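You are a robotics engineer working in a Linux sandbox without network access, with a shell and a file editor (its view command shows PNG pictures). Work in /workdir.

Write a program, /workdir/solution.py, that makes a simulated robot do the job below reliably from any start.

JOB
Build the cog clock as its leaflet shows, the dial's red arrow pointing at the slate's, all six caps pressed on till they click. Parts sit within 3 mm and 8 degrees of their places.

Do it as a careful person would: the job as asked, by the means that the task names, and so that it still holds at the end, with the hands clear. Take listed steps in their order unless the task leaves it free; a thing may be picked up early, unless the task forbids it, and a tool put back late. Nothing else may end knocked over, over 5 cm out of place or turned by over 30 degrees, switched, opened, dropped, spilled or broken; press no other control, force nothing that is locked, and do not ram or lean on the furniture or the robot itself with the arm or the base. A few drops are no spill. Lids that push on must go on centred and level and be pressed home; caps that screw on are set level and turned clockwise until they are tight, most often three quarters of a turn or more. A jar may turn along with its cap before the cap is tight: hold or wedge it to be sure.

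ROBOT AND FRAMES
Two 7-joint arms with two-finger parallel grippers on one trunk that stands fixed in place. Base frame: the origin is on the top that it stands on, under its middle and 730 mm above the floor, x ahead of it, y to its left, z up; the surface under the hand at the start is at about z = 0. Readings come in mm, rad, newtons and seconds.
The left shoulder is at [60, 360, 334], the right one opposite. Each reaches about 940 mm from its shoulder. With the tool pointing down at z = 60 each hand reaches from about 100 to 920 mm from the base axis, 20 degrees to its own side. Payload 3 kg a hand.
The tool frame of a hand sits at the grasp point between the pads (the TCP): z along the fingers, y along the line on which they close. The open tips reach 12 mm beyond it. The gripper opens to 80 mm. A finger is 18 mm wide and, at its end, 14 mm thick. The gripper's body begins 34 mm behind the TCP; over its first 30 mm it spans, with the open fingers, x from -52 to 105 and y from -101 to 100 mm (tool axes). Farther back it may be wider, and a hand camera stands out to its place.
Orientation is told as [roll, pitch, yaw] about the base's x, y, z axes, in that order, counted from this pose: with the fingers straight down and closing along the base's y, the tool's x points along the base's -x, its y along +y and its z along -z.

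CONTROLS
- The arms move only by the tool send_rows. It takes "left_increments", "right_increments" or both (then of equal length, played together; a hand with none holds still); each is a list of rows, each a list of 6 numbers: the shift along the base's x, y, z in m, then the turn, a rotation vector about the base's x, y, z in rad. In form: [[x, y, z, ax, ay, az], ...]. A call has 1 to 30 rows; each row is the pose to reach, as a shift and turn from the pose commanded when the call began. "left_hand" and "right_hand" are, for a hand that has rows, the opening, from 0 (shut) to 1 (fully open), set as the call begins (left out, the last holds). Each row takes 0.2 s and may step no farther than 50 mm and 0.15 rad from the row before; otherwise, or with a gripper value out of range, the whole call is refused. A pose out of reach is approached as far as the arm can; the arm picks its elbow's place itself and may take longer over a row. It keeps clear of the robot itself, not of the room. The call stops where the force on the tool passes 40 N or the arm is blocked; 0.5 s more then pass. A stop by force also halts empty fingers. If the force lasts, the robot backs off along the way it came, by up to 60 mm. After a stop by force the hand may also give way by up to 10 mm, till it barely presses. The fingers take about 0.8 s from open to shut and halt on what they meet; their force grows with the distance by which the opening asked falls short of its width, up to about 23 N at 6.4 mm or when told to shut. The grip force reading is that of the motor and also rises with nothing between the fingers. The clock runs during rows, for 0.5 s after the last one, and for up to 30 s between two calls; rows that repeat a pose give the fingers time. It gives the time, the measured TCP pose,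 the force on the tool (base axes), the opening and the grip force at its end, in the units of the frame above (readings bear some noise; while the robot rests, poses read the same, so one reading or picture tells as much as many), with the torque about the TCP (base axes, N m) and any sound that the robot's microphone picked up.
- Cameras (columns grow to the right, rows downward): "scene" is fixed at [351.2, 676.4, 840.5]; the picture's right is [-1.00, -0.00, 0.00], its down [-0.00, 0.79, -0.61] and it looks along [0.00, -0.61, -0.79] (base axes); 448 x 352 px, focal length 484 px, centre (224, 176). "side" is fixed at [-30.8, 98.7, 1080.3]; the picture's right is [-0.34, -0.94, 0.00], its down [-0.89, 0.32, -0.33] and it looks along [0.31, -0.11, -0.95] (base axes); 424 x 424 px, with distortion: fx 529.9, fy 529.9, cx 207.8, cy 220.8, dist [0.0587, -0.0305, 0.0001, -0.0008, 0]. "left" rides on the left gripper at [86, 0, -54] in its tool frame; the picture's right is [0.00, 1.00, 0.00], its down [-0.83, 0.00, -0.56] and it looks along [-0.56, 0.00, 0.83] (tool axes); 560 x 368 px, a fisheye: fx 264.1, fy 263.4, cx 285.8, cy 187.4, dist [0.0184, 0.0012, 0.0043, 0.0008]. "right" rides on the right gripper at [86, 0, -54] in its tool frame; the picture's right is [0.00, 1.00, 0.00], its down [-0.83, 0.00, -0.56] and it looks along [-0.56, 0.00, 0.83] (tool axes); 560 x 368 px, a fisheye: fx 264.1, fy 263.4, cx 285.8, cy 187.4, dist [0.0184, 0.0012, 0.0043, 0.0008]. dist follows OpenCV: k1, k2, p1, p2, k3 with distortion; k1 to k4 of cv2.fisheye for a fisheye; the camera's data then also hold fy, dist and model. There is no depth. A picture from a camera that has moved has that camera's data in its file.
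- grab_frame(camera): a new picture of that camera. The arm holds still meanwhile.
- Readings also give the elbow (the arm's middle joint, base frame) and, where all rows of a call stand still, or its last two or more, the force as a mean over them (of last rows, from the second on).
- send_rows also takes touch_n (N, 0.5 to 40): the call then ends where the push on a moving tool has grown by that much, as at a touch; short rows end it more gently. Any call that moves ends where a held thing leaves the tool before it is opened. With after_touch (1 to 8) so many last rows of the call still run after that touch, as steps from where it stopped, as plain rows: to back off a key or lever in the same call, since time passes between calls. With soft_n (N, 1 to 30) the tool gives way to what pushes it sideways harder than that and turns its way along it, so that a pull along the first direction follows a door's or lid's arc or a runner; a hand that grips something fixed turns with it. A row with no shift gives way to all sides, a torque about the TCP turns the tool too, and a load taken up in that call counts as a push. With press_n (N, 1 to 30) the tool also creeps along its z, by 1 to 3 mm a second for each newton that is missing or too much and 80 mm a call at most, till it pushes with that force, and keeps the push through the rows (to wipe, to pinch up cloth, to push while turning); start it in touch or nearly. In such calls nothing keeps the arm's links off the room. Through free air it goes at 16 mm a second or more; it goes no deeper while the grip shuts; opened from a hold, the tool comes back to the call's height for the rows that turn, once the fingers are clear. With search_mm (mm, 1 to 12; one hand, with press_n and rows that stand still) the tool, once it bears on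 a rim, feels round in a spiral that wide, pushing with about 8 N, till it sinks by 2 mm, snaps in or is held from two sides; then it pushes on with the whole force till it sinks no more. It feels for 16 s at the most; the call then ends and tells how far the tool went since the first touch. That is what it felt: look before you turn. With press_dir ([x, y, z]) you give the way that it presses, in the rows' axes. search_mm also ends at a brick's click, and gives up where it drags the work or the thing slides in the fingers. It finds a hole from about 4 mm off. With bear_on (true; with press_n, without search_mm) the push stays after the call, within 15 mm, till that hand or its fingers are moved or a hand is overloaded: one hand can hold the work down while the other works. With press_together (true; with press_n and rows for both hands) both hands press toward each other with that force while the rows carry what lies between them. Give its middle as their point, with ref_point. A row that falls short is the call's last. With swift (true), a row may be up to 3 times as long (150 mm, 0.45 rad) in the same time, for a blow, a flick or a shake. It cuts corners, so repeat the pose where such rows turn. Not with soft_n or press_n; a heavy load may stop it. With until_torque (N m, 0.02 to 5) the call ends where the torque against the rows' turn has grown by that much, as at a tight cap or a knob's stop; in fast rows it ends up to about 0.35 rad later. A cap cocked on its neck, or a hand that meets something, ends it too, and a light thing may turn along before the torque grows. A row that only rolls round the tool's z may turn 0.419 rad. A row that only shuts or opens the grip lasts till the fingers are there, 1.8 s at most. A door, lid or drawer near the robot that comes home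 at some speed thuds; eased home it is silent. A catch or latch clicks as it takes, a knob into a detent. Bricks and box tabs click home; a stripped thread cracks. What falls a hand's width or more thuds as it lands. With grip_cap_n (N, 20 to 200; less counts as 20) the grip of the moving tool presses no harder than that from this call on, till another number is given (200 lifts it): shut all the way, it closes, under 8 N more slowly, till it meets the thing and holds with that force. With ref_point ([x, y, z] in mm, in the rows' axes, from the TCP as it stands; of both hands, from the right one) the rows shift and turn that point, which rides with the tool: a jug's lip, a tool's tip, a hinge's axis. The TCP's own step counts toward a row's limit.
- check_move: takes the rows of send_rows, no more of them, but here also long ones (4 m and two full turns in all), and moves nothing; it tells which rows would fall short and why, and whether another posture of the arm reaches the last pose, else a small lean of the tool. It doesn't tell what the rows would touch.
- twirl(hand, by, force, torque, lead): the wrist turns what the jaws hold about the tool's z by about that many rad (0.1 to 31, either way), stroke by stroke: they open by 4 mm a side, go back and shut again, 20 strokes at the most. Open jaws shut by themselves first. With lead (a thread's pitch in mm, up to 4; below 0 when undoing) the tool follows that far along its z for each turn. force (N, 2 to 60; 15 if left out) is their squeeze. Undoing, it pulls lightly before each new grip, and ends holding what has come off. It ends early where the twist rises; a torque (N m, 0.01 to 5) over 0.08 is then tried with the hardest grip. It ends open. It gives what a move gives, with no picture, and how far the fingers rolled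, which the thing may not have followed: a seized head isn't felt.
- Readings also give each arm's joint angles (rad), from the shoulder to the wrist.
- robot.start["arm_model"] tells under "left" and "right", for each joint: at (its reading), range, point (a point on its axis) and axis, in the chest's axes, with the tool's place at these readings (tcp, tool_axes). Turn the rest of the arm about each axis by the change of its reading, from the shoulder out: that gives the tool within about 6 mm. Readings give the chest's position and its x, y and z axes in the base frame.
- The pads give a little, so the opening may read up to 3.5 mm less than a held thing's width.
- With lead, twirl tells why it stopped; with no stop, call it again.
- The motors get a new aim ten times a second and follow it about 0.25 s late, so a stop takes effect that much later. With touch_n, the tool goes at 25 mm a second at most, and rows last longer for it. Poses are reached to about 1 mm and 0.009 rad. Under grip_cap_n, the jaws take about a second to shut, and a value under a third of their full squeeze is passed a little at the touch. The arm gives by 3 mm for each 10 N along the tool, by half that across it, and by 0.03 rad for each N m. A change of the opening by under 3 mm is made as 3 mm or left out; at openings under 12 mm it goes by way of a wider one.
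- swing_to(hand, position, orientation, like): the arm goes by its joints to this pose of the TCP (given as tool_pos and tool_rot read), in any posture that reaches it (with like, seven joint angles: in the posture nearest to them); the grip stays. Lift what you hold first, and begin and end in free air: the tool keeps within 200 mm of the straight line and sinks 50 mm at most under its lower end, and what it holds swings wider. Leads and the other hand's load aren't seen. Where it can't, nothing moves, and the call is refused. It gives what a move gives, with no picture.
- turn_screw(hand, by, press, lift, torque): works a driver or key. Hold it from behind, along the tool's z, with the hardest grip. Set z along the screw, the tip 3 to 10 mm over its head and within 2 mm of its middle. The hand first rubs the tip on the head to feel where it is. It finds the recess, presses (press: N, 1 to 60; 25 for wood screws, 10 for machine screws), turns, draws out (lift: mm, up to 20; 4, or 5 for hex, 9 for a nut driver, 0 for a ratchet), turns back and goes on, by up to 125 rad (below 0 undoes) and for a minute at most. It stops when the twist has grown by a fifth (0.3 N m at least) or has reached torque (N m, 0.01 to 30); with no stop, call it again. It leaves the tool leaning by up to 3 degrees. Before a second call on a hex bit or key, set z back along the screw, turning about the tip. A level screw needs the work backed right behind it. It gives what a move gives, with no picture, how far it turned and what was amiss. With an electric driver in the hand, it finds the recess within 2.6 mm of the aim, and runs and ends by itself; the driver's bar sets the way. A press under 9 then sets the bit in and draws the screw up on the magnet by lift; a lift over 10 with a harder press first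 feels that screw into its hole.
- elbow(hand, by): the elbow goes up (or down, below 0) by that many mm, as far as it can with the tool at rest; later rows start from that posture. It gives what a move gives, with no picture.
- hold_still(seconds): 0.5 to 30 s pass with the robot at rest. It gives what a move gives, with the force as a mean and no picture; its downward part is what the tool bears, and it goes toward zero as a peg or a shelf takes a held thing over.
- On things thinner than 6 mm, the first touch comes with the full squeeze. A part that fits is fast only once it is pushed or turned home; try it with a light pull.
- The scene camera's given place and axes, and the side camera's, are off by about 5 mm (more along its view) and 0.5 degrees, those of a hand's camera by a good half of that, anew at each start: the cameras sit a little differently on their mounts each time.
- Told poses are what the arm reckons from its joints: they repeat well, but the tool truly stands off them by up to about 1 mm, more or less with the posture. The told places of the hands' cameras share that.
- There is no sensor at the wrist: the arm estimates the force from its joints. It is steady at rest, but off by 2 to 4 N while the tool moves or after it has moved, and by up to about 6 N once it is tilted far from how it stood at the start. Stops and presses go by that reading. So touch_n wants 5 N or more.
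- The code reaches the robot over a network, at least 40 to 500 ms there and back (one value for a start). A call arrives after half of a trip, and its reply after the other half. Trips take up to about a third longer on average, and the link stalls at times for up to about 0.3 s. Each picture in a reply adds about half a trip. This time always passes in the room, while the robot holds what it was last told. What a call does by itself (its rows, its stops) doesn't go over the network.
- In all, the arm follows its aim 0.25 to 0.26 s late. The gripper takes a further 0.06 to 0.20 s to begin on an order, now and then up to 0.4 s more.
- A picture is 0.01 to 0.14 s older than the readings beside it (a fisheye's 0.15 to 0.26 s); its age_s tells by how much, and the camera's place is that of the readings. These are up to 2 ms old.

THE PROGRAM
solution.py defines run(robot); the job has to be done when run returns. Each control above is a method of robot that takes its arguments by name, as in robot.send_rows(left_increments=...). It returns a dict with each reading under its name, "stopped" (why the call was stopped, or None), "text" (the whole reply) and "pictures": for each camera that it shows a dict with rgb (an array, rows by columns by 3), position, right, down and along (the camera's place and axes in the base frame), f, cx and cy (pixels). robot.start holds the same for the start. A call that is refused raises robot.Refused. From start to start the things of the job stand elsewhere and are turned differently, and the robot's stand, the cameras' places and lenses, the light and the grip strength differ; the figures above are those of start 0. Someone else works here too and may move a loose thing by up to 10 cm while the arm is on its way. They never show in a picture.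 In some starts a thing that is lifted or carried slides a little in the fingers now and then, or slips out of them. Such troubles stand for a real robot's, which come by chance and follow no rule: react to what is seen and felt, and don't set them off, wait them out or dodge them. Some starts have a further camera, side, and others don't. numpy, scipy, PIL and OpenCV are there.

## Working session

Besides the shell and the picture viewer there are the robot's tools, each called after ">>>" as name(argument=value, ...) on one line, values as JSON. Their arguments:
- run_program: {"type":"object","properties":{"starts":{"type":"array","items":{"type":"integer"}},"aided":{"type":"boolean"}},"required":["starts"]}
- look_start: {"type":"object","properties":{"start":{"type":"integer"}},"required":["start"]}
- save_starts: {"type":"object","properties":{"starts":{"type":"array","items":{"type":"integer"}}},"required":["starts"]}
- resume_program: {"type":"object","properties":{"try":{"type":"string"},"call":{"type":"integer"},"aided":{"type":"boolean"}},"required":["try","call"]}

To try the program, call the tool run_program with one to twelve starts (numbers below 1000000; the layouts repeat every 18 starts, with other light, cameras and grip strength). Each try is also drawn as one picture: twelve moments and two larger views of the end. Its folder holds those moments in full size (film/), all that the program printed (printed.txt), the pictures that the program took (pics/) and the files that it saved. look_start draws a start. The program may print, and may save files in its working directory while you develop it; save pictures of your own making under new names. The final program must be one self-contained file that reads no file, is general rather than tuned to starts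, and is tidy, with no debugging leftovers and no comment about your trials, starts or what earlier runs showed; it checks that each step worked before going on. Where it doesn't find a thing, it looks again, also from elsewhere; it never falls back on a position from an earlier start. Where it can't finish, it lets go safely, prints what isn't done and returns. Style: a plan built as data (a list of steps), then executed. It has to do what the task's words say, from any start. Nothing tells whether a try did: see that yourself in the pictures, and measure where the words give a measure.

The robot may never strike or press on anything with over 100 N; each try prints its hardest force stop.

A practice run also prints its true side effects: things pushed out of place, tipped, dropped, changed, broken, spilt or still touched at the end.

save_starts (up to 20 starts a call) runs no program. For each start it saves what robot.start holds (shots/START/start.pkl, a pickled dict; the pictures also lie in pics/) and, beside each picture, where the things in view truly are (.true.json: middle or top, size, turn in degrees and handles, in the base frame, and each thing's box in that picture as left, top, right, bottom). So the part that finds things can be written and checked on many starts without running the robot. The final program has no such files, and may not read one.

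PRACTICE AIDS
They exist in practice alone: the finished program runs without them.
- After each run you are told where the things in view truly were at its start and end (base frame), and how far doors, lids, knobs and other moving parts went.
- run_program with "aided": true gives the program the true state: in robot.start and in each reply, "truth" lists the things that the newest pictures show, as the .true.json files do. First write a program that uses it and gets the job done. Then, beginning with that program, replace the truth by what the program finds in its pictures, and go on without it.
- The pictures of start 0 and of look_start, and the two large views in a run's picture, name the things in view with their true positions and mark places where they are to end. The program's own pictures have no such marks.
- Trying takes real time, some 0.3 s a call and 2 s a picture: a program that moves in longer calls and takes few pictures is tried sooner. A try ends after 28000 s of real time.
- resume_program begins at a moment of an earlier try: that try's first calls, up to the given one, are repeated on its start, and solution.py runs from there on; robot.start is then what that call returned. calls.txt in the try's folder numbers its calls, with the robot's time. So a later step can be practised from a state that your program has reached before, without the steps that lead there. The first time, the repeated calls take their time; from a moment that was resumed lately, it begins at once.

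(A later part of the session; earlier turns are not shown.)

```bash
cd /workdir && cat dev/src/60_room.py dev/src/65_grasps.py
```

```text
# ---------------------------------------------------------------- keeping clear

ALOFT = 160.0
OPENING = 27
SLACK = 0.02
GATES = {side: Pose([410, 200 * sign, 230], TOOL_DOWN) for side, sign in SIDES.items()}
PARKED = {side: Pose([340, 390 * sign, 430], TOOL_DOWN) for side, sign in SIDES.items()}


def hand_boxes(opening, berth=0.0):
    """The fingers and the body of the hand, the body widened by the berth."""
    return np.array(finger_boxes(opening) + [(low - berth * (X + Y), high + berth * (X + Y)) for low, high in BODY_BOXES])


def boxes_gaps(boxes, points):
    """How far each point lies outside all of the boxes."""
    beyond = np.maximum(boxes[:, 0] - points[:, None], points[:, None] - boxes[:, 1])
    return (np.linalg.norm(np.maximum(beyond, 0), axis=-1) + np.minimum(beyond.max(axis=-1), 0)).min(axis=1)


def box_points(boxes, spacing):
    """Points along the edges of boxes."""
    points = []
    for low, high in boxes:
        lattice = np.array(list(product(*(np.linspace(a, b, int((b - a) / spacing) + 2) for a, b in zip(low, high)))))
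        points.append(lattice[((lattice == low) | (lattice == high)).sum(axis=1) >= 2])
    return np.vstack(points)


@cache
def hand_points(opening):
    return box_points(hand_boxes(opening), 45)


def placed(poses, points):
    """The points as each of the poses carries them."""
    return np.einsum("nij,kj->nki", [pose.rot for pose in poses], points) + np.array([pose.pos for pose in poses])[:, None]


def solids_gap(solids, points):
    return np.min([solid.distance(pose.inv @ points) for solid, pose in solids], axis=0)


def outline_points(pose, half):
    corners = np.c_[half * [[1, 1], [-1, 1], [-1, -1], [1, -1]], [0] * 4]
    sides = zip(corners, np.roll(corners, 1, axis=0))
    return pose @ np.vstack([np.linspace(a, b, int(np.linalg.norm(b - a) / 6)) for a, b in sides])


class Room:
    """What a hand has to keep clear of: the ground, walls and leaflet, and things as points with margins."""

    def __init__(self, scene, aim=None, ignored=None):
        self.ground, self.pins_near = scene.ground, scene.pins_near
        face = np.array([-np.sin(np.radians(LEAFLET_LEAN)), 0, np.cos(np.radians(LEAFLET_LEAN))])
        low, high = scene.leaflet_span
        leaflet = Solid([face, Z, -Y, Y], [6 * face, LEAFLET_TOP * Z, (low - 10) * Y, (high + 10) * Y])
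        walls = [Solid([Y], [scene.table_low[1] * Y]), Solid([-X], [scene.table_high[0] * X])]
        self.solids = [(leaflet, scene.leaflet)] + [(wall, scene.board) for wall in walls]
        pins = np.vstack([np.linspace([x, y, 0], [x, y, height], height // 4) for x, y, height in PINS.values()])
        clouds = [(outline_points(scene.board, scene.board_half + 1), 0), (outline_points(scene.slate, SLATE_HALF + 1), 0),
                  (scene.slate @ (pins - 2.5 * Z), 2.5), *((part.hull, 0) for part in scene.built),
                  *((thing.hull, 0 if thing is aim else 1.5) for thing in scene.loose if thing is not ignored)]
        self.points = np.vstack([points for points, _ in clouds])
        self.margins = np.concatenate([[margin] * len(points) for points, margin in clouds])

    def floor_gaps(self, poses, points):
        """For each pose: how far the points that it carries stay above the ground."""
        points = placed(poses, points)
        return (points[..., 2] - self.ground(points, 1.5)).min(axis=1)

    def depth_gaps(self, poses, part):
        """For each pose: how far the hand stays above the ground and, if the part is on a pin, above the hub under it."""
        lowest = placed(poses, hand_points(OPENING))[..., 2].min(axis=1)
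        under = part.hull[:, 2].min() + 1.5 if self.pins_near(part.middle, part.kind.hub) else 0
        return np.minimum(self.floor_gaps(poses, hand_points(OPENING)), lowest - under)

    def wall_gaps(self, poses, balls):
        """For each pose: how far the hand and the arm's balls stay from the walls and the leaflet; fingers may come nearer."""
        hand = (solids_gap(self.solids, placed(poses, hand_points(80))) + 12 * (hand_points(80)[:, 2] > -30)).min(axis=1)
        return np.minimum(hand, (solids_gap(self.solids, balls) - Linkage.RADII).min(axis=1))

    def arm_gap(self, arm, pose):
        """How far the arm stays from the board and the things, with its hand at the pose."""
        balls = arm.linkage.balls(arm.linkage.solve([pose])[0])[0]
        return np.min(np.minimum(cdist(balls, self.points).min(axis=1), balls[:, 2] - BOARD_TOP) - Linkage.RADII)

    def thing_gap(self, pose, boxes, frame=Pose(), limit=25.0):
        """How far boxes, given in a frame on the tool, stay from the things."""
        points = (pose @ frame).inv @ self.points
        near = np.all((points > boxes[:, 0].min(axis=0) - limit) & (points < boxes[:, 1].max(axis=0) + limit), axis=1)
        return (boxes_gaps(boxes, points[near]) - self.margins[near]).min(initial=limit)

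    def gap(self, poses, opening, load=None):
        """How far the hand, and the load in it, stay from the ground and the things in all of these poses."""
        boxes = hand_boxes(opening, 4)
        gaps = [self.floor_gaps(poses, hand_points(opening)).min()] + [self.thing_gap(pose, boxes) for pose in poses]
        if load:
            box = np.array([[load.kind.hull.min(axis=0), load.kind.hull.max(axis=0)]])
            gaps += [self.floor_gaps(poses, load.hull[::5]).min()] + [self.thing_gap(pose, box, load.pose) for pose in poses]
        return min(gaps)

    def clear_way(self, poses, opening, margin, _arm=None):
        """The poses if the hand keeps the margin in all of them, else None."""
        return poses if all(self.gap([pose], opening) > margin for pose in reversed(poses)) else None

    def can_slide(self, part, shift):
        """Whether a small part can slide so far and come no nearer to a thing or an edge."""
        gaps = cdist(np.linspace(part.middle, part.middle + shift, 21)[:, :2], self.points[:, :2]).min(axis=1)
        return gaps.min() >= min(gaps[0] - 0.5, part.kind.hub + 6)

    def space_at(self, point):
        """A measure of how well a hand gets at a part there: by its distance from things and edges, and from what is tall."""
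        near = level_distance(self.points, point).min()
        return min(near, 28) + 0.2 * min(solids_gap(ROBOT_BLOCKERS + self.solids, point), 150)

    def passable(self, arm, way):
        """Whether the hand and its load keep well clear of the ground and the things on this way."""
        return self.gap([way[0], *in_steps(way[0], way, 12, 6)], round(arm.opening), arm.load) > 8


def body_gaps(arm, poses, postures):
    """For each pose: how much room the hand and the arm have to spare from the post, the pedestals and the other shoulder.

    Round each pedestal the robot keeps a berth of its own for the hand. The post is drawn too large, so a lack counts less there.
    """
    hand, balls = placed(poses, hand_points(OPENING)), arm.linkage.balls(postures)
    points, radii = np.hstack([hand, balls]), np.r_[[0] * hand.shape[1], Linkage.RADII]
    other = arm.linkage.points[0] * [1, -1, 1]
    shoulder = np.linalg.norm(np.maximum(np.abs(points - other) - 70 * Y, 0), axis=2) - 58 - radii - 14
    post = solids_gap(POST, points) - radii - 14
    kept = np.interp(hand[..., 2], (10, 45, 150, 200), (88, 101, 101, 90))
    berth = np.hypot(hand[..., 0] - 60, np.abs(hand[..., 1]) - 360) - kept
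    return np.hstack([shoulder, np.maximum(post, 0.3 * post), berth, 2 * solids_gap(PEDESTALS, hand) - 14,
                      solids_gap(PEDESTALS, balls[:, 4:]) - Linkage.RADII[4:]]).min(axis=1)


def within_reach(arm, room, postures):
    """Whether the arm, passing these postures, keeps its elbow up and stays off its limits, the robot's body and the walls.

    It may leave a tight place, but not go farther into it.
    """
    poses, slack, swivel = arm.linkage.poses(postures), arm.linkage.slack(postures), np.abs(postures[:, 2])
    body = body_gaps(arm, poses, postures)
    walls = room.wall_gaps(poses, arm.linkage.balls(postures)) if room else [np.inf]
    return (slack.min() >= np.clip(slack[0] - 0.003, 0, SLACK) and swivel.max() < max(0.9, swivel[0] + 0.2)
            and min(body) > min(5, body[0]) - 2 and min(walls) > min(6, walls[0]) - 2)


def strain(arm, room, poses):
    """For each pose: a cost that grows as the arm nears its limits, a straight wrist, the robot or the walls; infinite past them.

    Reaching round behind the post costs, too.
    """
    postures, slack = arm.linkage.solve(poses)
    body, walls = body_gaps(arm, poses, postures), room.wall_gaps(poses, arm.linkage.balls(postures))
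    cost = (np.interp(slack, (0, 0.12, 0.28), (100, 19, 0)) + np.interp(postures[:, 5], (0.2, 0.45), (15, 0))
            + np.interp(body, (-8, 4, 20), (100, 16, 0)) + np.interp(postures[:, 0], (1.5, 1.7), (0, 100))
            + np.maximum(30 - walls, 0))
    return np.where((slack > SLACK) & (body > -8) & (walls > 8), cost, np.inf)


def between(*postures):
    """The postures passed while the joints go evenly from one to the next."""
    return np.vstack([np.linspace(a, b, int(np.abs(b - a).max() / 0.1) + 2) for a, b in zip(postures, postures[1:])])


def crossings(arm, goal):
    """Ways to the goal as the joints would swing: directly, with both ends drawn away from the robot, and by the middle."""
    leave, enter = (pose.shifted(X * max(0, np.interp(pose.pos[1] * SIDES[arm.side], (130, 300), (300, 380)) - pose.pos[0]))
                    for pose in (arm.aim, goal))
    end, first, last, middle = arm.linkage.solve([goal, leave, enter, Pose([400, 100 * SIDES[arm.side], 220], TOOL_DOWN)])[0]
    first[6] = arm.posture[6] + wrap(first[6] - arm.posture[6], 2 * np.pi)
    middle[6] = (first[6] + last[6]) / 2
    routes = [(arm.aim, [arm.posture, end], goal), (leave, [first, last], enter), (leave, [first, middle, last], enter)]
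    for start, via, finish in routes:
        yield [arm.aim, *in_steps(arm.aim, [start, *arm.linkage.poses(between(*via))[1:-1], finish, goal], 50, 10)]


def low_ways(arm, room, goal, then):
    """Free ways to the goal and on, each as low as it can be: up to some height, by a ramp or straight, across, and down."""
    for across, (rise, slope) in product(crossings(arm, goal), ((15, 0.5), (15, 100), (0, 0.3))):
        run = np.cumsum([0] + [level_distance(a.pos, b.pos) for a, b in zip(across, across[1:])])
        line = np.linspace(arm.aim.pos[2], goal.pos[2], len(across))
        ceiling = np.minimum(line[0] + rise + slope * (run + 3), line[-1] + 15 + max(slope, 0.5) * (run[-1] - run + 3))
        for floor in [0] + [height for height in (50, 70, 90, 110, 130, 160, 200, 260) if height > line.min()]:
            way = [Pose([*pose.pos[:2], z], pose.rot) for pose, z in zip(across, np.minimum(np.maximum(line, floor), ceiling))]
            if room is None or room.passable(arm, way):
                if within_reach(arm, room, arm.linkage.track(arm.posture, in_steps(arm.aim, [*way, goal, *then], 40, 10))):
                    yield way
                    break


def ways_up(arm, room, pose, posture):
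    """Free ways from the pose and posture up to where the arm can swing to its gate, each with the posture that it ends in.

    Last come those that leave it to the robot to get round its own post, unless the elbow could meet a wall meanwhile.
    """
    climb, roundabout = max(ALOFT - pose.pos[2], 0), []
    tops = [pose.shifted(share * (GATES[arm.side].pos - pose.pos) * (X + Y) + climb * Z) for share in (0, 0.2, 0.4, 0.6, 0.8)]
    costs, gate = strain(arm, room, tops) + 2 * np.arange(len(tops)), arm.linkage.solve([GATES[arm.side]])[0][0]
    for i, rise in product(np.argsort(costs), (15, 45, ALOFT, 0)):
        start, corner = (pose.shifted(min(height, rise, climb) * Z) for height in (15, ALOFT))
        way = [start, *in_steps(start, [corner, tops[i]], 40, 10)]
        if np.isfinite(costs[i]) and (i or rise == 15):
            postures = arm.linkage.track(posture, way)
            if within_reach(arm, room, postures) and room.passable(arm, way):
                if within_reach(arm, room, between(postures[-1], gate)):
                    yield way, postures[-1]
                else:
                    roundabout.append((way, postures[-1]))
    if solids_gap(room.solids, arm.linkage.points[1]) > Linkage.ELBOW_REACH:
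        yield from roundabout
# ---------------------------------------------------------------- ways to hold a part

OFFSETS = (0, -13, 13, -26, 26)
LEANS = (-34, -30, -22, -12, 0, 15, 30, 40, 46, 50, 53, 56)
PITCH_RANGE = (-33, 52)
TOPPLING, FLATTEST = 68, 78
UNSTEADY = 1000


@cache
def hub_places(kind, pitch, sideways):
    """Places between the pads for the middle of the hub, at this pitch of the tool to its axis, as (cost, place)."""
    line = np.linspace(-kind.core, kind.core, 41) @ tool_rot(0, pitch)
    places = []
    for x, z in product((-8, -6, -3, 0, 3, 6, 8) if sideways else (0,), np.arange(-3.5, 23, 1.5 if sideways else 1)):
        points = line + [x, 0, z]
        covered = (np.abs(points[:, 0]) < 8.5) & (np.abs(points[:, 2] - 3) < 9)
        length = covered.mean() * kind.height
        if length > 3.5:
            cost = 2 * max(0, 7 - length) + 0.5 * abs(x) + 0.2 * np.linalg.norm(line[covered].mean(axis=0))
            places.append((cost, np.array([x, 0, z])))
    return sorted(places, key=lambda entry: entry[0])


def approaches(part, pitches, aligned, spacing=15):
    """Spins about the part's axis, and pitches to it, for fingers that close across the hub about level.

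    The given pitches count from the part's axis if aligned, else from the vertical.
    """
    down = part.pose.rot.T @ -Z
    for spin in bearing(down) + np.arange(0, 360, spacing):
        x, y, z = turn(Z, -spin) @ down
        if abs(y) < 0.52:
            yield from ((spin, round(pitch + (not aligned) * np.degrees(np.arctan2(-x, -z))), pitch) for pitch in pitches)


def holds(room, part, spin, pitch, sideways):
    """Tool poses with the hub between the pads that are clear of the ground and of the part's brim, as (cost, pose)."""
    kind, rot = part.kind, part.pose.rot @ tool_rot(spin, pitch)
    places = hub_places(kind, pitch, sideways)
    poses = [looking(part.middle, rot, place) for _, place in places]
    fingers = np.array(finger_boxes(2 * kind.hub) + finger_boxes(OPENING))
    for (cost, _), pose, floor in zip(places, poses, room.depth_gaps(poses, part)):
        if floor > 1 and boxes_gaps(fingers, (pose.inv @ part.pose) @ kind.brim).min(initial=9) > 1.2:
            yield cost + max(0, 2.4 - floor), pose


def steady_holds(room, part, spacing):
    """For each turn of the tool: the holds from which the part can be put down steadily, as nearly upright as may be."""
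    for spin, pitch, lean in approaches(part, LEANS, False, spacing):
        choices = [(cost + 0.05 * abs(lean) + set_downs(part.carried(pose.inv))[0][0], pose)
                   for cost, pose in holds(room, part, spin, pitch, sideways=True)]
        yield [choice for choice in choices if choice[0] < UNSTEADY]


def pinches(room, part, spacing):
    """For each turn of the tool: poses from which the fingers shut on a small part anyhow, swinging it round as they may."""
    places = list(product((0, -3, 3, -6, 6), [0], (6, 8.5, 11)))
    for yaw, lean in product(range(0, 360, spacing), LEANS):
        poses = [looking(part.middle, tool_rot(yaw, lean), place) for place in places]
        cost = 0.05 * abs(lean) + 0.3 * abs(wrap(angle(poses[0].rot[:, 1], part.pose.axis), 90))
        floors = room.depth_gaps(poses, part)
        yield [(cost + 2 * abs(x) + 0.5 * z, pose) for (x, _, z), pose, floor in zip(places, poses, floors) if floor > 1]


def rim_holds(room, part, spacing):
    """For each turn of the tool: holds across the rim of an overturned wheel, best leaning far enough to right it."""
    for yaw, (cost, lean) in product(range(0, 360, spacing), [(0, -34), (5, -30), (100, 0)]):
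        poses = [looking(part.pose @ (DISC / 2 * Z), tool_rot(yaw, lean), (0, 0, z)) for z in np.arange(3, 10)]
        floors = room.floor_gaps(poses, hand_points(80))
        yield [(cost + i, pose) for i, (pose, floor) in enumerate(zip(poses, floors)) if floor > 1]


def topples(pose, part):
    """Whether a finger at this pose, sweeping the part along, would meet it so high that it falls over."""
    return np.ptp(part.hull[:, 2]) > 18 and (pose @ hand_points(0))[:, 2].min() > part.hull[:, 2].min() + 9


def strokes(room, part):
    """Level strokes with the side of the shut fingers that push a small part to where it has more room, as (cost, start, end)."""
    for yaw, side, length in product(range(0, 360, 15), (1, -1), (20, 60)):
        ahead = side * tool_rot(yaw)[:, 1]
        gain = room.space_at(part.middle + length * ahead) - room.space_at(part.middle)
        if gain > 3 and room.can_slide(part, length * ahead):
            behind = part.middle + ahead * (np.min((part.hull - part.middle) @ ahead) - 16)
            for lean in (-30, -15, 0, 25, 45):
                start = looking(behind, tool_rot(yaw, lean), (-9 * np.sin(np.radians(2 * lean)), 0, 12))
                ends = [start, start.shifted((length + 2) * ahead)]
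                start, end = (pose.shifted(Z * (0.8 - room.floor_gaps(ends, hand_points(0)).min())) for pose in ends)
                overlap = part.hull[:, 2].max() - (start @ hand_points(0))[:, 2].min()
                if overlap > 1.8:
                    yield 0.1 * length + 0.05 * abs(lean) + max(0, 8 - overlap) - 2 * gain, start, end


def opening_for(part, pose):
    """How wide the fingers have to be to come down around a rim, or a hub that may lie askew or off their middle."""
    if part.overturned:
        return round(min(2 * part.kind.reach + 11, 80))
    held = part.carried(pose.inv)
    askew = abs(held.pose.axis[1])
    width = 2 * part.kind.hub * np.sqrt(max(0, 1 - askew ** 2)) + part.kind.height * askew + 2 * abs(held.middle[1])
    return round(np.clip(width + 11, OPENING, 80))


def way_in(pose, back=30):
    return [pose.shifted(-distance * pose.axis) for distance in np.linspace(back, 0, 4)]


def grounded(load, pitch):
    """The tool at this pitch, with its load's middle over the origin, as low as it goes on level ground."""
    tool = looking(np.zeros(3), tool_rot(0, pitch), load.middle)
    return tool.shifted(Z * max(-(tool @ load.hull)[:, 2].min(), 1.5 - (tool @ hand_points(OPENING))[:, 2].min()))


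def set_downs(load):
    """Ways to put a load down on level ground at the origin, as (cost, tool pose), the best first: upright, if it can be.

    An overturned wheel is stood on its rim, leaning so that it topples onto its foot.
    """
    kind, ways = load.kind, []
    pitch = np.degrees(np.arctan2(load.pose.axis[0], -load.pose.axis[2]))
    if kind in DISCS and 100 < pitch < 155:
        ways.append((0, grounded(load, min(pitch - TOPPLING, FLATTEST))))
    tipping = np.degrees(np.arctan2(kind.hub, kind.height / 2))
    for rest, cost in (0, 0), (90, 60), (-90, 60), (180, 0 if kind.family == "spacer" else 120):
        lying, wanted = abs(rest) == 90, wrap(pitch + rest)
        lean, tool = abs(wanted - np.clip(wanted, *PITCH_RANGE)), grounded(load, np.clip(wanted, *PITCH_RANGE))
        fall = (tool @ load.middle)[2] - (kind.hub if lying else kind.height / 2)
        steady = lean < 0.65 * (90 - tipping if lying else tipping) and fall < 5
        ways.append((cost + 0.4 * lean + 3 * fall + UNSTEADY * (not steady), tool))
    return sorted(ways, key=lambda way: way[0])
```

```bash
cd /workdir && cat dev/src/70_robot.py dev/src/25_catalogue.py dev/src/55_recognition.py
```

```text
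# ---------------------------------------------------------------- moving about

# Where each camera goes to survey the table: its position, and the tool's yaw and pitch.
SURVEY = {"left": [((420, 280, 330), 0, 34), ((420, 20, 300), 0, 34), ((330, 60, 260), -46, 26), ((190, 150, 330), -90, 34)],
          "right": [((420, -330, 330), 0, 34), ((420, -90, 300), 0, 34), ((330, -100, 260), 46, 26), ((220, -170, 320), 90, 34),
                    ((220, 100, 300), 90, 26)]}

# Where a thing may lie in the tool's frame for a close look or a wide one, as (cost, place).
CLOSE_BY = [(0, (10, 0, 62)), (8, (60, 0, 80)), (20, (40, 0, 135))]
FROM_AFAR = [(0, (-60, 0, 170)), (10, (-100, 0, 240))]


class Robot:
    """Both arms, with the scene that they work in."""

    def __init__(self, robot):
        self.arms = [Arm(robot, side) for side in SIDES]
        self.scene = self.busy = None

    def room(self):
        return Room(self.scene) if self.scene else None

    def glide(self, arm, goal, then):
        """Goes to the goal by a low way."""
        for way in low_ways(arm, self.room(), goal, then):
            if arm.reaches([*way, goal, *then]):
                arm.follow(way[:1], way)
                arm.follow([goal], stride=5)
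                return True
        return False

    def fly(self, arm, goal, then, tight=False):
        """Goes up, swings across by the joints, which also sets the elbow right, and goes down to the goal."""
        room = self.room()
        rise, top = next(ways_up(arm, room, goal, arm.linkage.solve([goal])[0][0]) if room else iter(()), (None, None))
        if not rise:
            return False
        down, across = [*rise[::-1], goal], arm.linkage.poses(between(arm.posture, top))
        if tight and not arm.reaches([*across, *down, *then]) and arm.reaches(across):
            return False
        if not (up := next((way for way, _ in islice(ways_up(arm, room, arm.aim, arm.posture), 6) if arm.reaches(way)), None)):
            return False
        arm.follow(up)
        postures = between(arm.posture, top)
        direct = within_reach(arm, room, postures) and room.passable(arm, arm.linkage.poses(postures))
        aloft = (direct or arm.swing_to(GATES[arm.side], tries=25)) and arm.swing_to(down[0], top, tries=3)
        if aloft and arm.reaches([*down, *then]):
            arm.retreat = rise if tight else []
            arm.follow(down[:-1])
            arm.follow([goal], stride=5)
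            return True
        return False

    def travel(self, arm, goal, then=()):
        """Takes the hand to the goal, if there is a way there and on through the later poses. Tells whether there was."""
        if self.busy is not arm:
            self.park()
            self.busy = arm
            arm.swing_to(GATES[arm.side])
        if retreat := [pose for pose in arm.retreat if pose.pos[2] > arm.aim.pos[2]]:
            arm.move(retreat)
        arm.retreat, ends = [], [goal, *then]
        if body_gaps(arm, ends, arm.linkage.solve(ends)[0]).min() < 12:
            return self.fly(arm, goal, then, tight=True)
        low = arm.load or arm.aim.near(goal, 90, 30)
        return any(go(arm, goal, then) for go in ((self.glide, self.fly) if low else (self.fly, self.glide)))

    def park(self):
        """Takes the busy arm out of the other's way."""
        if arm := self.busy:
            if not self.travel(arm, GATES[arm.side]):
                arm.lift(ALOFT)
                arm.swing_to(GATES[arm.side], tries=25)
            if not arm.swing_to(PARKED[arm.side]):
                raise Trouble(f"the {arm.side} arm finds no way back")
            self.busy = None

    def draw_back(self):
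        """Brings the open hands up and away from wherever they stood."""
        for arm in self.arms:
            x, y, z = arm.pose.pos
            arm.move([Pose([min(x, 450), y, max(z, 330)], arm.pose.rot)], **{arm.side + "_hand": 1})
            arm.swing_to(PARKED[arm.side])

    def go_to_best(self, options, arms, widest=OPENING):
        """Starts on the cheapest option that an arm can follow, and returns the arm and the option's poses.

        An option is (cost, pose, plan): the pose is about where it ends, and plan(arm) gives its poses or None.
        Empty fingers that stand wider than the plans allow for are narrowed first.
        """
        room, ends, ranked = self.room(), [pose for _, pose, _ in options], []
        for arm in arms if options else ():
            detour = [0.03 * arm.aim.gap(end)[1] if arm is self.busy else 8 for end in ends]
            astray = [0.05 * max(0, 100 - SIDES[arm.side] * end.pos[1]) for end in ends]
            costs = strain(arm, room, ends) + detour + astray + [cost for cost, _, _ in options]
            ranked += [(cost, plan, arm) for cost, (_, _, plan) in zip(costs, options) if np.isfinite(cost)]
        ranked.sort(key=lambda entry: entry[0])
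        if ranked:
            least, _, first = ranked[0]
            ranked.sort(key=lambda entry: ((entry[0] - least) // 30, entry[2] is not first))
        plans = ((arm, plan(arm)) for _, plan, arm in ranked)
        sound = ((arm, poses) for arm, poses in plans
                 if poses and np.isfinite(strain(arm, room, [*poses, poses[-1].shifted(25 * Z)])).all())
        for arm, poses in islice(sound, 100):
            if not arm.load and arm.opening > widest + 3:
                arm.grip(widest)
            if self.travel(arm, poses[0], poses[1:]):
                return arm, poses
        return None, None

    def survey(self):
        """Pictures of the whole table."""
        views = []
        for arm in self.arms:
            own = []
            for position, yaw, pitch in SURVEY[arm.side]:
                if self.travel(arm, looking(np.array(position), tool_rot(yaw, pitch), CAMERA_MOUNT.pos)):
                    own.append(arm.look())
            if own and not self.scene:
                arm.board_tint = commonest_tint(np.vstack([view.board_tint() for view in own]))
                for view in own:
                    view.tint -= arm.board_tint
            views += own
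        return views

    def corner_looks(self):
        """Pictures of the table's corners, of which the survey shows little."""
        low, high = self.scene.table_low + (200, 90), self.scene.table_high - (110, 90)
        corners = [self.scene.board @ [x, y, -BOARD_TOP] for y in (low[1], high[1]) for x in (low[0], high[0])]
        return [view for corner in corners for view in self.look_at(corner, FROM_AFAR)]

    def look_at(self, point, places, earlier=()):
        """A list of one picture of the point, from another side than the earlier ones; empty if no hand can look there."""
        def plan(pose, _arm):
            return room.clear_way([pose], 80, 10) and room.clear_way([pose], OPENING, 10)

        room, blockers, options = self.room(), self.scene.blockers(), []
        around = point + np.c_[circle(9, 6), [-3] * 6]
        for yaw, pitch, (cost, at) in product(range(0, 360, 20), (0, 25, 48), places):
            pose = looking(point, tool_rot(yaw, pitch), at)
            eye = pose @ CAMERA_MOUNT.pos
            alike = sum(max(0, 50 - angle(eye - point, view.pose.pos - point)) for view in earlier)
            hidden = sum(solid.hides(frame.inv @ around, frame.inv @ eye).mean() for solid, frame in blockers[:10])
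            options.append((cost + 0.15 * pitch + alike + 40 * hidden, pose, partial(plan, pose)))
        arm, _ = self.go_to_best(options, self.arms, widest=80)
        if arm and arm.opening < 60:
            arm.grip(80)
        return [arm.look()] if arm else []
# ---------------------------------------------------------------- the kit

BOARD_TOP, SLATE_TOP = 12.0, 24.0
SLATE_HALF = np.array([118.0, 85.0])
BORE, DISC, BLADE = 2.8, 3.0, 1.5


@dataclass(frozen=True)
class Colour:
    """The tints that a material shows, measured from the board's: a line from dull to full, and a margin."""
    dull: tuple
    full: tuple
    margin: float
    dark: bool = False

    def likeness(self, tint):
        span = np.subtract(self.full, self.dull)
        share = np.clip((tint - self.dull) @ span / (span @ span), 0, 1)
        miss = np.linalg.norm(tint - self.dull - share[..., None] * span, axis=-1)
        return 1 / (1 + (miss / self.margin) ** 4)


BRASS = Colour((0.0, -0.3), (0.25, -1.2), 0.13)
COPPER = Colour((0.25, -0.18), (0.8, -0.55), 0.14)
TEAL = Colour((-0.6, 0.03), (-1.6, 0.1), 0.15)
RED = Colour((0.35, 0.03), (1.3, 0.0), 0.14)
TAN = Colour((0.02, -0.17), (0.2, -0.45), 0.11)
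STEEL = Colour((-0.14, 0.04), (-0.22, 0.08), 0.09)
PEARL = Colour((-0.1, -0.03), (-0.2, -0.02), 0.08)
CREAM = Colour((-0.13, -0.06), (-0.17, -0.1), 0.09)
BLACK = Colour((-0.12, 0.03), (-0.24, 0.06), 0.11, dark=True)


@dataclass(frozen=True, eq=False)
class Kind:
    """A sort of part. Its frame lies in the middle of its foot, with z along the bore."""
    name: str
    family: str
    colour: Colour
    shape: Shape
    hull: np.ndarray
    height: float
    hub: float
    period: float
    count: int = 1

    @property
    def core(self):
        return Z * self.height / 2

    @property
    def faces(self):
        """The colours that it may show from above; the dial has a brass back."""
        return [self.colour] + [BRASS] * (self.family == "dial")

    @property
    def tinged(self):
        """The kind as it may look on a pin, where the parts around cast their colours on it."""
        return replace(self, colour=replace(self.colour, margin=0.3))

    @cached_property
    def reach(self):
        return np.linalg.norm(self.hull[:, :2], axis=1).max()

    @property
    def brim(self):
        """The points of the hull that stand out from the hub."""
        return self.hull[np.linalg.norm(self.hull[:, :2], axis=1) > self.hub + 0.5]


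def drum(radius, low, high, spacing=3.0):
    """Points on the side of a cylinder."""
    ring = circle(radius, max(16, round(2 * np.pi * radius / spacing)))
    return np.vstack([np.c_[ring, [z] * len(ring)] for z in np.linspace(low, high, round((high - low) / spacing) + 1)])


def disc(radius):
    return np.vstack([drum(r, 0, DISC) for r in np.arange(radius, 9, -4)])


def hub(radius, height):
    return Shape().prism(circle(radius), 0, height).paint(circle(BORE, 12), height).paint(circle(BORE, 12), 0, -Z)


def wheel(name, colour, diameter, spokes):
    shape, rim, pitch = hub(8, 12), diameter / 2 - 7.5, 2 * np.pi / spokes
    for k in range(spokes):
        arc = np.linspace((k + 1) * pitch - np.arcsin(2 / rim), k * pitch + np.arcsin(2 / rim), round(rim * pitch / 4))
        t, r = np.r_[(k + 0.5) * pitch, arc], np.r_[2 / np.sin(pitch / 2), [rim] * len(arc)]
        shape.prism(np.c_[r * np.cos(t), r * np.sin(t)], 0, DISC, convex=False)
    return Kind(name, "wheel", colour, shape, np.vstack([drum(8, 0, 12), disc(diameter / 2)]), 12, 8, 360 / spokes)


def dial():
    shape = hub(8, 12).prism(circle(44, 48), 0, DISC).paint(circle(40, 48), DISC, style=Shape.DARK_LINE)
    shape.paint([(-5.8, 13.2), (5.8, 13.2), (0, 24.5)], DISC)
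    return Kind("dial", "dial", CREAM, shape, np.vstack([drum(8, 0, 12), disc(44)]), 12, 8, 360)


def spacer(name, colour, height, count=1):
    return Kind(name, "spacer", colour, hub(7.9, height), drum(8, 0, height), height, 8, 0, count)


def cap():
    shape = Shape().stack(circle(8.05), [(1, 0), (1, 7.5), (0.93, 9.2), (0.72, 10.7), (0.41, 11.6), (0.05, 12)])
    return Kind("cap", "cap", PEARL, shape.paint(circle(BORE, 12), 0, -Z), drum(8, 0, 12), 12, 8, 0, 6)


def clock_hand(name, length, width):
    blade = np.array([(-1.6, 5), (1.6, 5), (width / 2, 0.67 * length), (0, length), (-width / 2, 0.67 * length)])
    shape = hub(7.5, 9).prism(blade, 0, BLADE)
    rim = np.vstack([np.linspace(a, b, 9) for a, b in zip(blade[1:], np.roll(blade, -1, axis=0)[1:])])
    hull = np.vstack([drum(7.5, 0, 9), *(np.c_[rim, [z] * len(rim)] for z in (0, BLADE))])
    return Kind(name, "hand", BLACK, shape, hull, 9, 7.5, 360)


KINDS = {kind.name: kind for kind in [
    wheel("big steel wheel", STEEL, 69, 5), wheel("big brass wheel", BRASS, 75, 6), wheel("teal wheel", TEAL, 53, 4),
    wheel("copper wheel", COPPER, 55, 5), wheel("small brass wheel", BRASS, 45, 3), dial(), cap(),
    spacer("tall spacer", TAN, 30), spacer("middle spacer", RED, 20), spacer("short spacer", BLACK, 10, 2),
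    clock_hand("hour hand", 29.3, 9.3), clock_hand("minute hand", 41, 6.9)]}
DISCS = [kind for kind in KINDS.values() if kind.family in ("wheel", "dial")]
SMALL = [kind for kind in KINDS.values() if kind not in DISCS]

# The slate's pins: x, y and height in the slate's frame, whose y points along the red arrow.
PINS = {"centre": (0, 0, 68), "lower right": (62, -34, 20), "upper left": (-64, 30, 20),
        "right": (78, 17, 30), "left": (-76, -24, 30), "upper right": (50, 52, 40)}


def rounded(half, radius):
    corner = circle(radius, 16)
    return np.vstack([corner[np.arange(4 * k, 4 * k + 5) % 16] + (np.array(half) - radius) * sign
                      for k, sign in enumerate([(1, 1), (-1, 1), (-1, -1), (1, -1)])])


def slate_shape():
    border, arrow = rounded((111.1, 78.15), 9), [(-8.5, 62.3), (0, 77.5), (8.5, 62.3)]
    shape = Shape(3.0).paint(border, 0, style=Shape.LIGHT_LINE).paint(arrow, 0)
    for x, y, height in PINS.values():
        for u in circle(2.5, 16):
            faces = [turn(Z, half) @ [*unit(u), 0] for half in (-11.25, 11.25)]
            shape.edge([x + u[0], y + u[1], 3], [x + u[0], y + u[1], height - 5], *faces, Shape.SMOOTH)
    return shape


SLATE = slate_shape()




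# ---------------------------------------------------------------- telling parts and their poses


def resting_turns(kind):
    """The rotations at which the round body of a part may rest on level ground."""
    if kind in DISCS:
        yaws = np.arange(0, kind.period, 12) if kind.family == "wheel" else [0]
        return [turn(Z, yaw) @ turn(X, flip) for yaw in yaws for flip in (0, 180)]
    lying = [turn(Z, yaw) @ turn(X, 90) for yaw in range(0, 360 if kind.family == "cap" else 180, 20)]
    return [np.eye(3), *lying] + [turn(X, 180)] * (kind.family == "cap")


def settled(kind, rot, middle, ground):
    """The pose at which a part, turned so and with its hub over the middle, touches the ground."""
    pose = Pose(middle - rot @ kind.core, rot)
    hull = pose @ kind.hull
    return pose.shifted(Z * np.max(ground(hull) - hull[:, 2]))


def part_fit(kind, pose, views, ways, blockers=(), play=0.8, doubt=0.0):
    return Fit(kind.shape, pose, views, ways, blockers, None if kind.family == "dial" else kind.colour, play, doubt)


def body_fits(scene, kind, spot, views):
    """The best fits of a part without its blade: flat on each level nearby, or leaning on a step between two."""
    middle = spot.middle
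    around = middle + np.c_[np.vstack([circle(kind.reach + 6), circle(spot.spread)]), np.zeros(48)]
    levels, uphill = np.unique(scene.ground(around)), (around - middle).T @ scene.ground(around)
    body = replace(kind, shape=hub(kind.hub, kind.height), hull=drum(kind.hub, 0, kind.height)) if kind.family == "hand" else kind
    flat = [(settled(body, rot, middle, lambda _: level), FLAT, 0.02 * (rot[2, 2] < 0.9))
            for level in levels for rot in resting_turns(kind)]
    leans = [turn(np.cross(uphill, Z), degrees) for degrees in ((10, 20) if kind in DISCS else (15, 30, 45)) if len(levels) > 1]
    leaning = [(settled(body, lean @ rot, middle, lambda _: level), FREE, 0.05)
               for level in levels[:-1] for lean in leans for rot in resting_turns(kind) if rot[2, 2] > 0 or kind in SMALL]
    fits = [part_fit(body, pose, views, ways, scene.blockers(), doubt=doubt).seek(spot.spread)
            for pose, ways, doubt in flat + leaning]
    return best((fit.refine(4, 3, 3, 2).judge() for fit in best(fits, 12)), 4)


def spun_fits(kind, fit):
    """The best fits of a dial or hand among all its turns about the axis that a fit has found."""
    flips = [np.eye(3)] + [turn(X, 180)] * (kind.family == "hand")
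    poses = [fit.pose.turned(fit.pose.rot @ turn(Z, yaw) @ flip @ fit.pose.rot.T, fit.pose @ kind.core)
             for yaw in range(0, 360, 6) for flip in flips]
    fits = best((part_fit(kind, pose, fit.views[-1:], fit.ways, fit.blockers).judge(2.5) for pose in poses), 3)
    return [part_fit(kind, spun.pose, fit.views, fit.ways, fit.blockers, doubt=fit.doubt).refine(5, 4, 3, 2).judge()
            for spun in fits]


def pin_fit(kind, pose, views, blockers, play=0.8):
    """A fit of a part that can only slide along its pin and turn about it."""
    return part_fit(kind.tinged, pose, views, freedom([0.4 * X, 0.4 * Y, 3 * Z], [8 * Z] if kind.period else []), blockers, play)


def threaded_fits(scene, kind, spot, views):
    """The good fits of a part that has come to rest on a pin near the spot. A bare hub looks much like a cap."""
    poses = [Pose(scene.ledge(top), turn(Z, yaw)) for top in scene.pins_near(spot.middle, spot.spread)
             for yaw in np.arange(0, kind.period or 1, 6)]
    fits = best((pin_fit(kind, pose, views, scene.blockers()).judge(2.5) for pose in poses), 4)
    least = {"cap": 0.53, "spacer": 0.26}.get(kind.family, 0.35)
    return [fit for fit in fits if fit.refine(6, 4, 3, 2, 2).judge().share > least]


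def convincing(kind, fit):
    return fit.share > (0.27 if kind.colour.dark else 0.38)


def recognise(scene, kinds, spot, views):
    """The loose part that the views show at the spot, or None."""
    found = []
    for kind in scene.unseated(kinds):
        fits = body_fits(scene, kind, spot, views)
        if kind.period == 360:
            fits = [spun for fit in fits[:2] for spun in spun_fits(kind, fit)]
        fits += [part_fit(kind, fit.pose, views, FREE, fit.blockers, doubt=0.05).refine(5, 4, 3, 3, 2, 2).judge()
                 for fit in best(fits, 3)]
        for fit in fits + threaded_fits(scene, kind, spot, views):
            part = Part(kind, fit.pose)
            apart = all(np.linalg.norm(part.middle - other.middle) > 6 for other in scene.built)
            sunk = np.max(scene.ground(part.hull, -4) - part.hull[:, 2], initial=0)
            if convincing(kind, fit) and apart and sunk < 4:
                found.append((fit.net, part.carried(Pose(sunk * Z))))
    return max(found, key=lambda entry: entry[0])[1].head_up() if found else None
```

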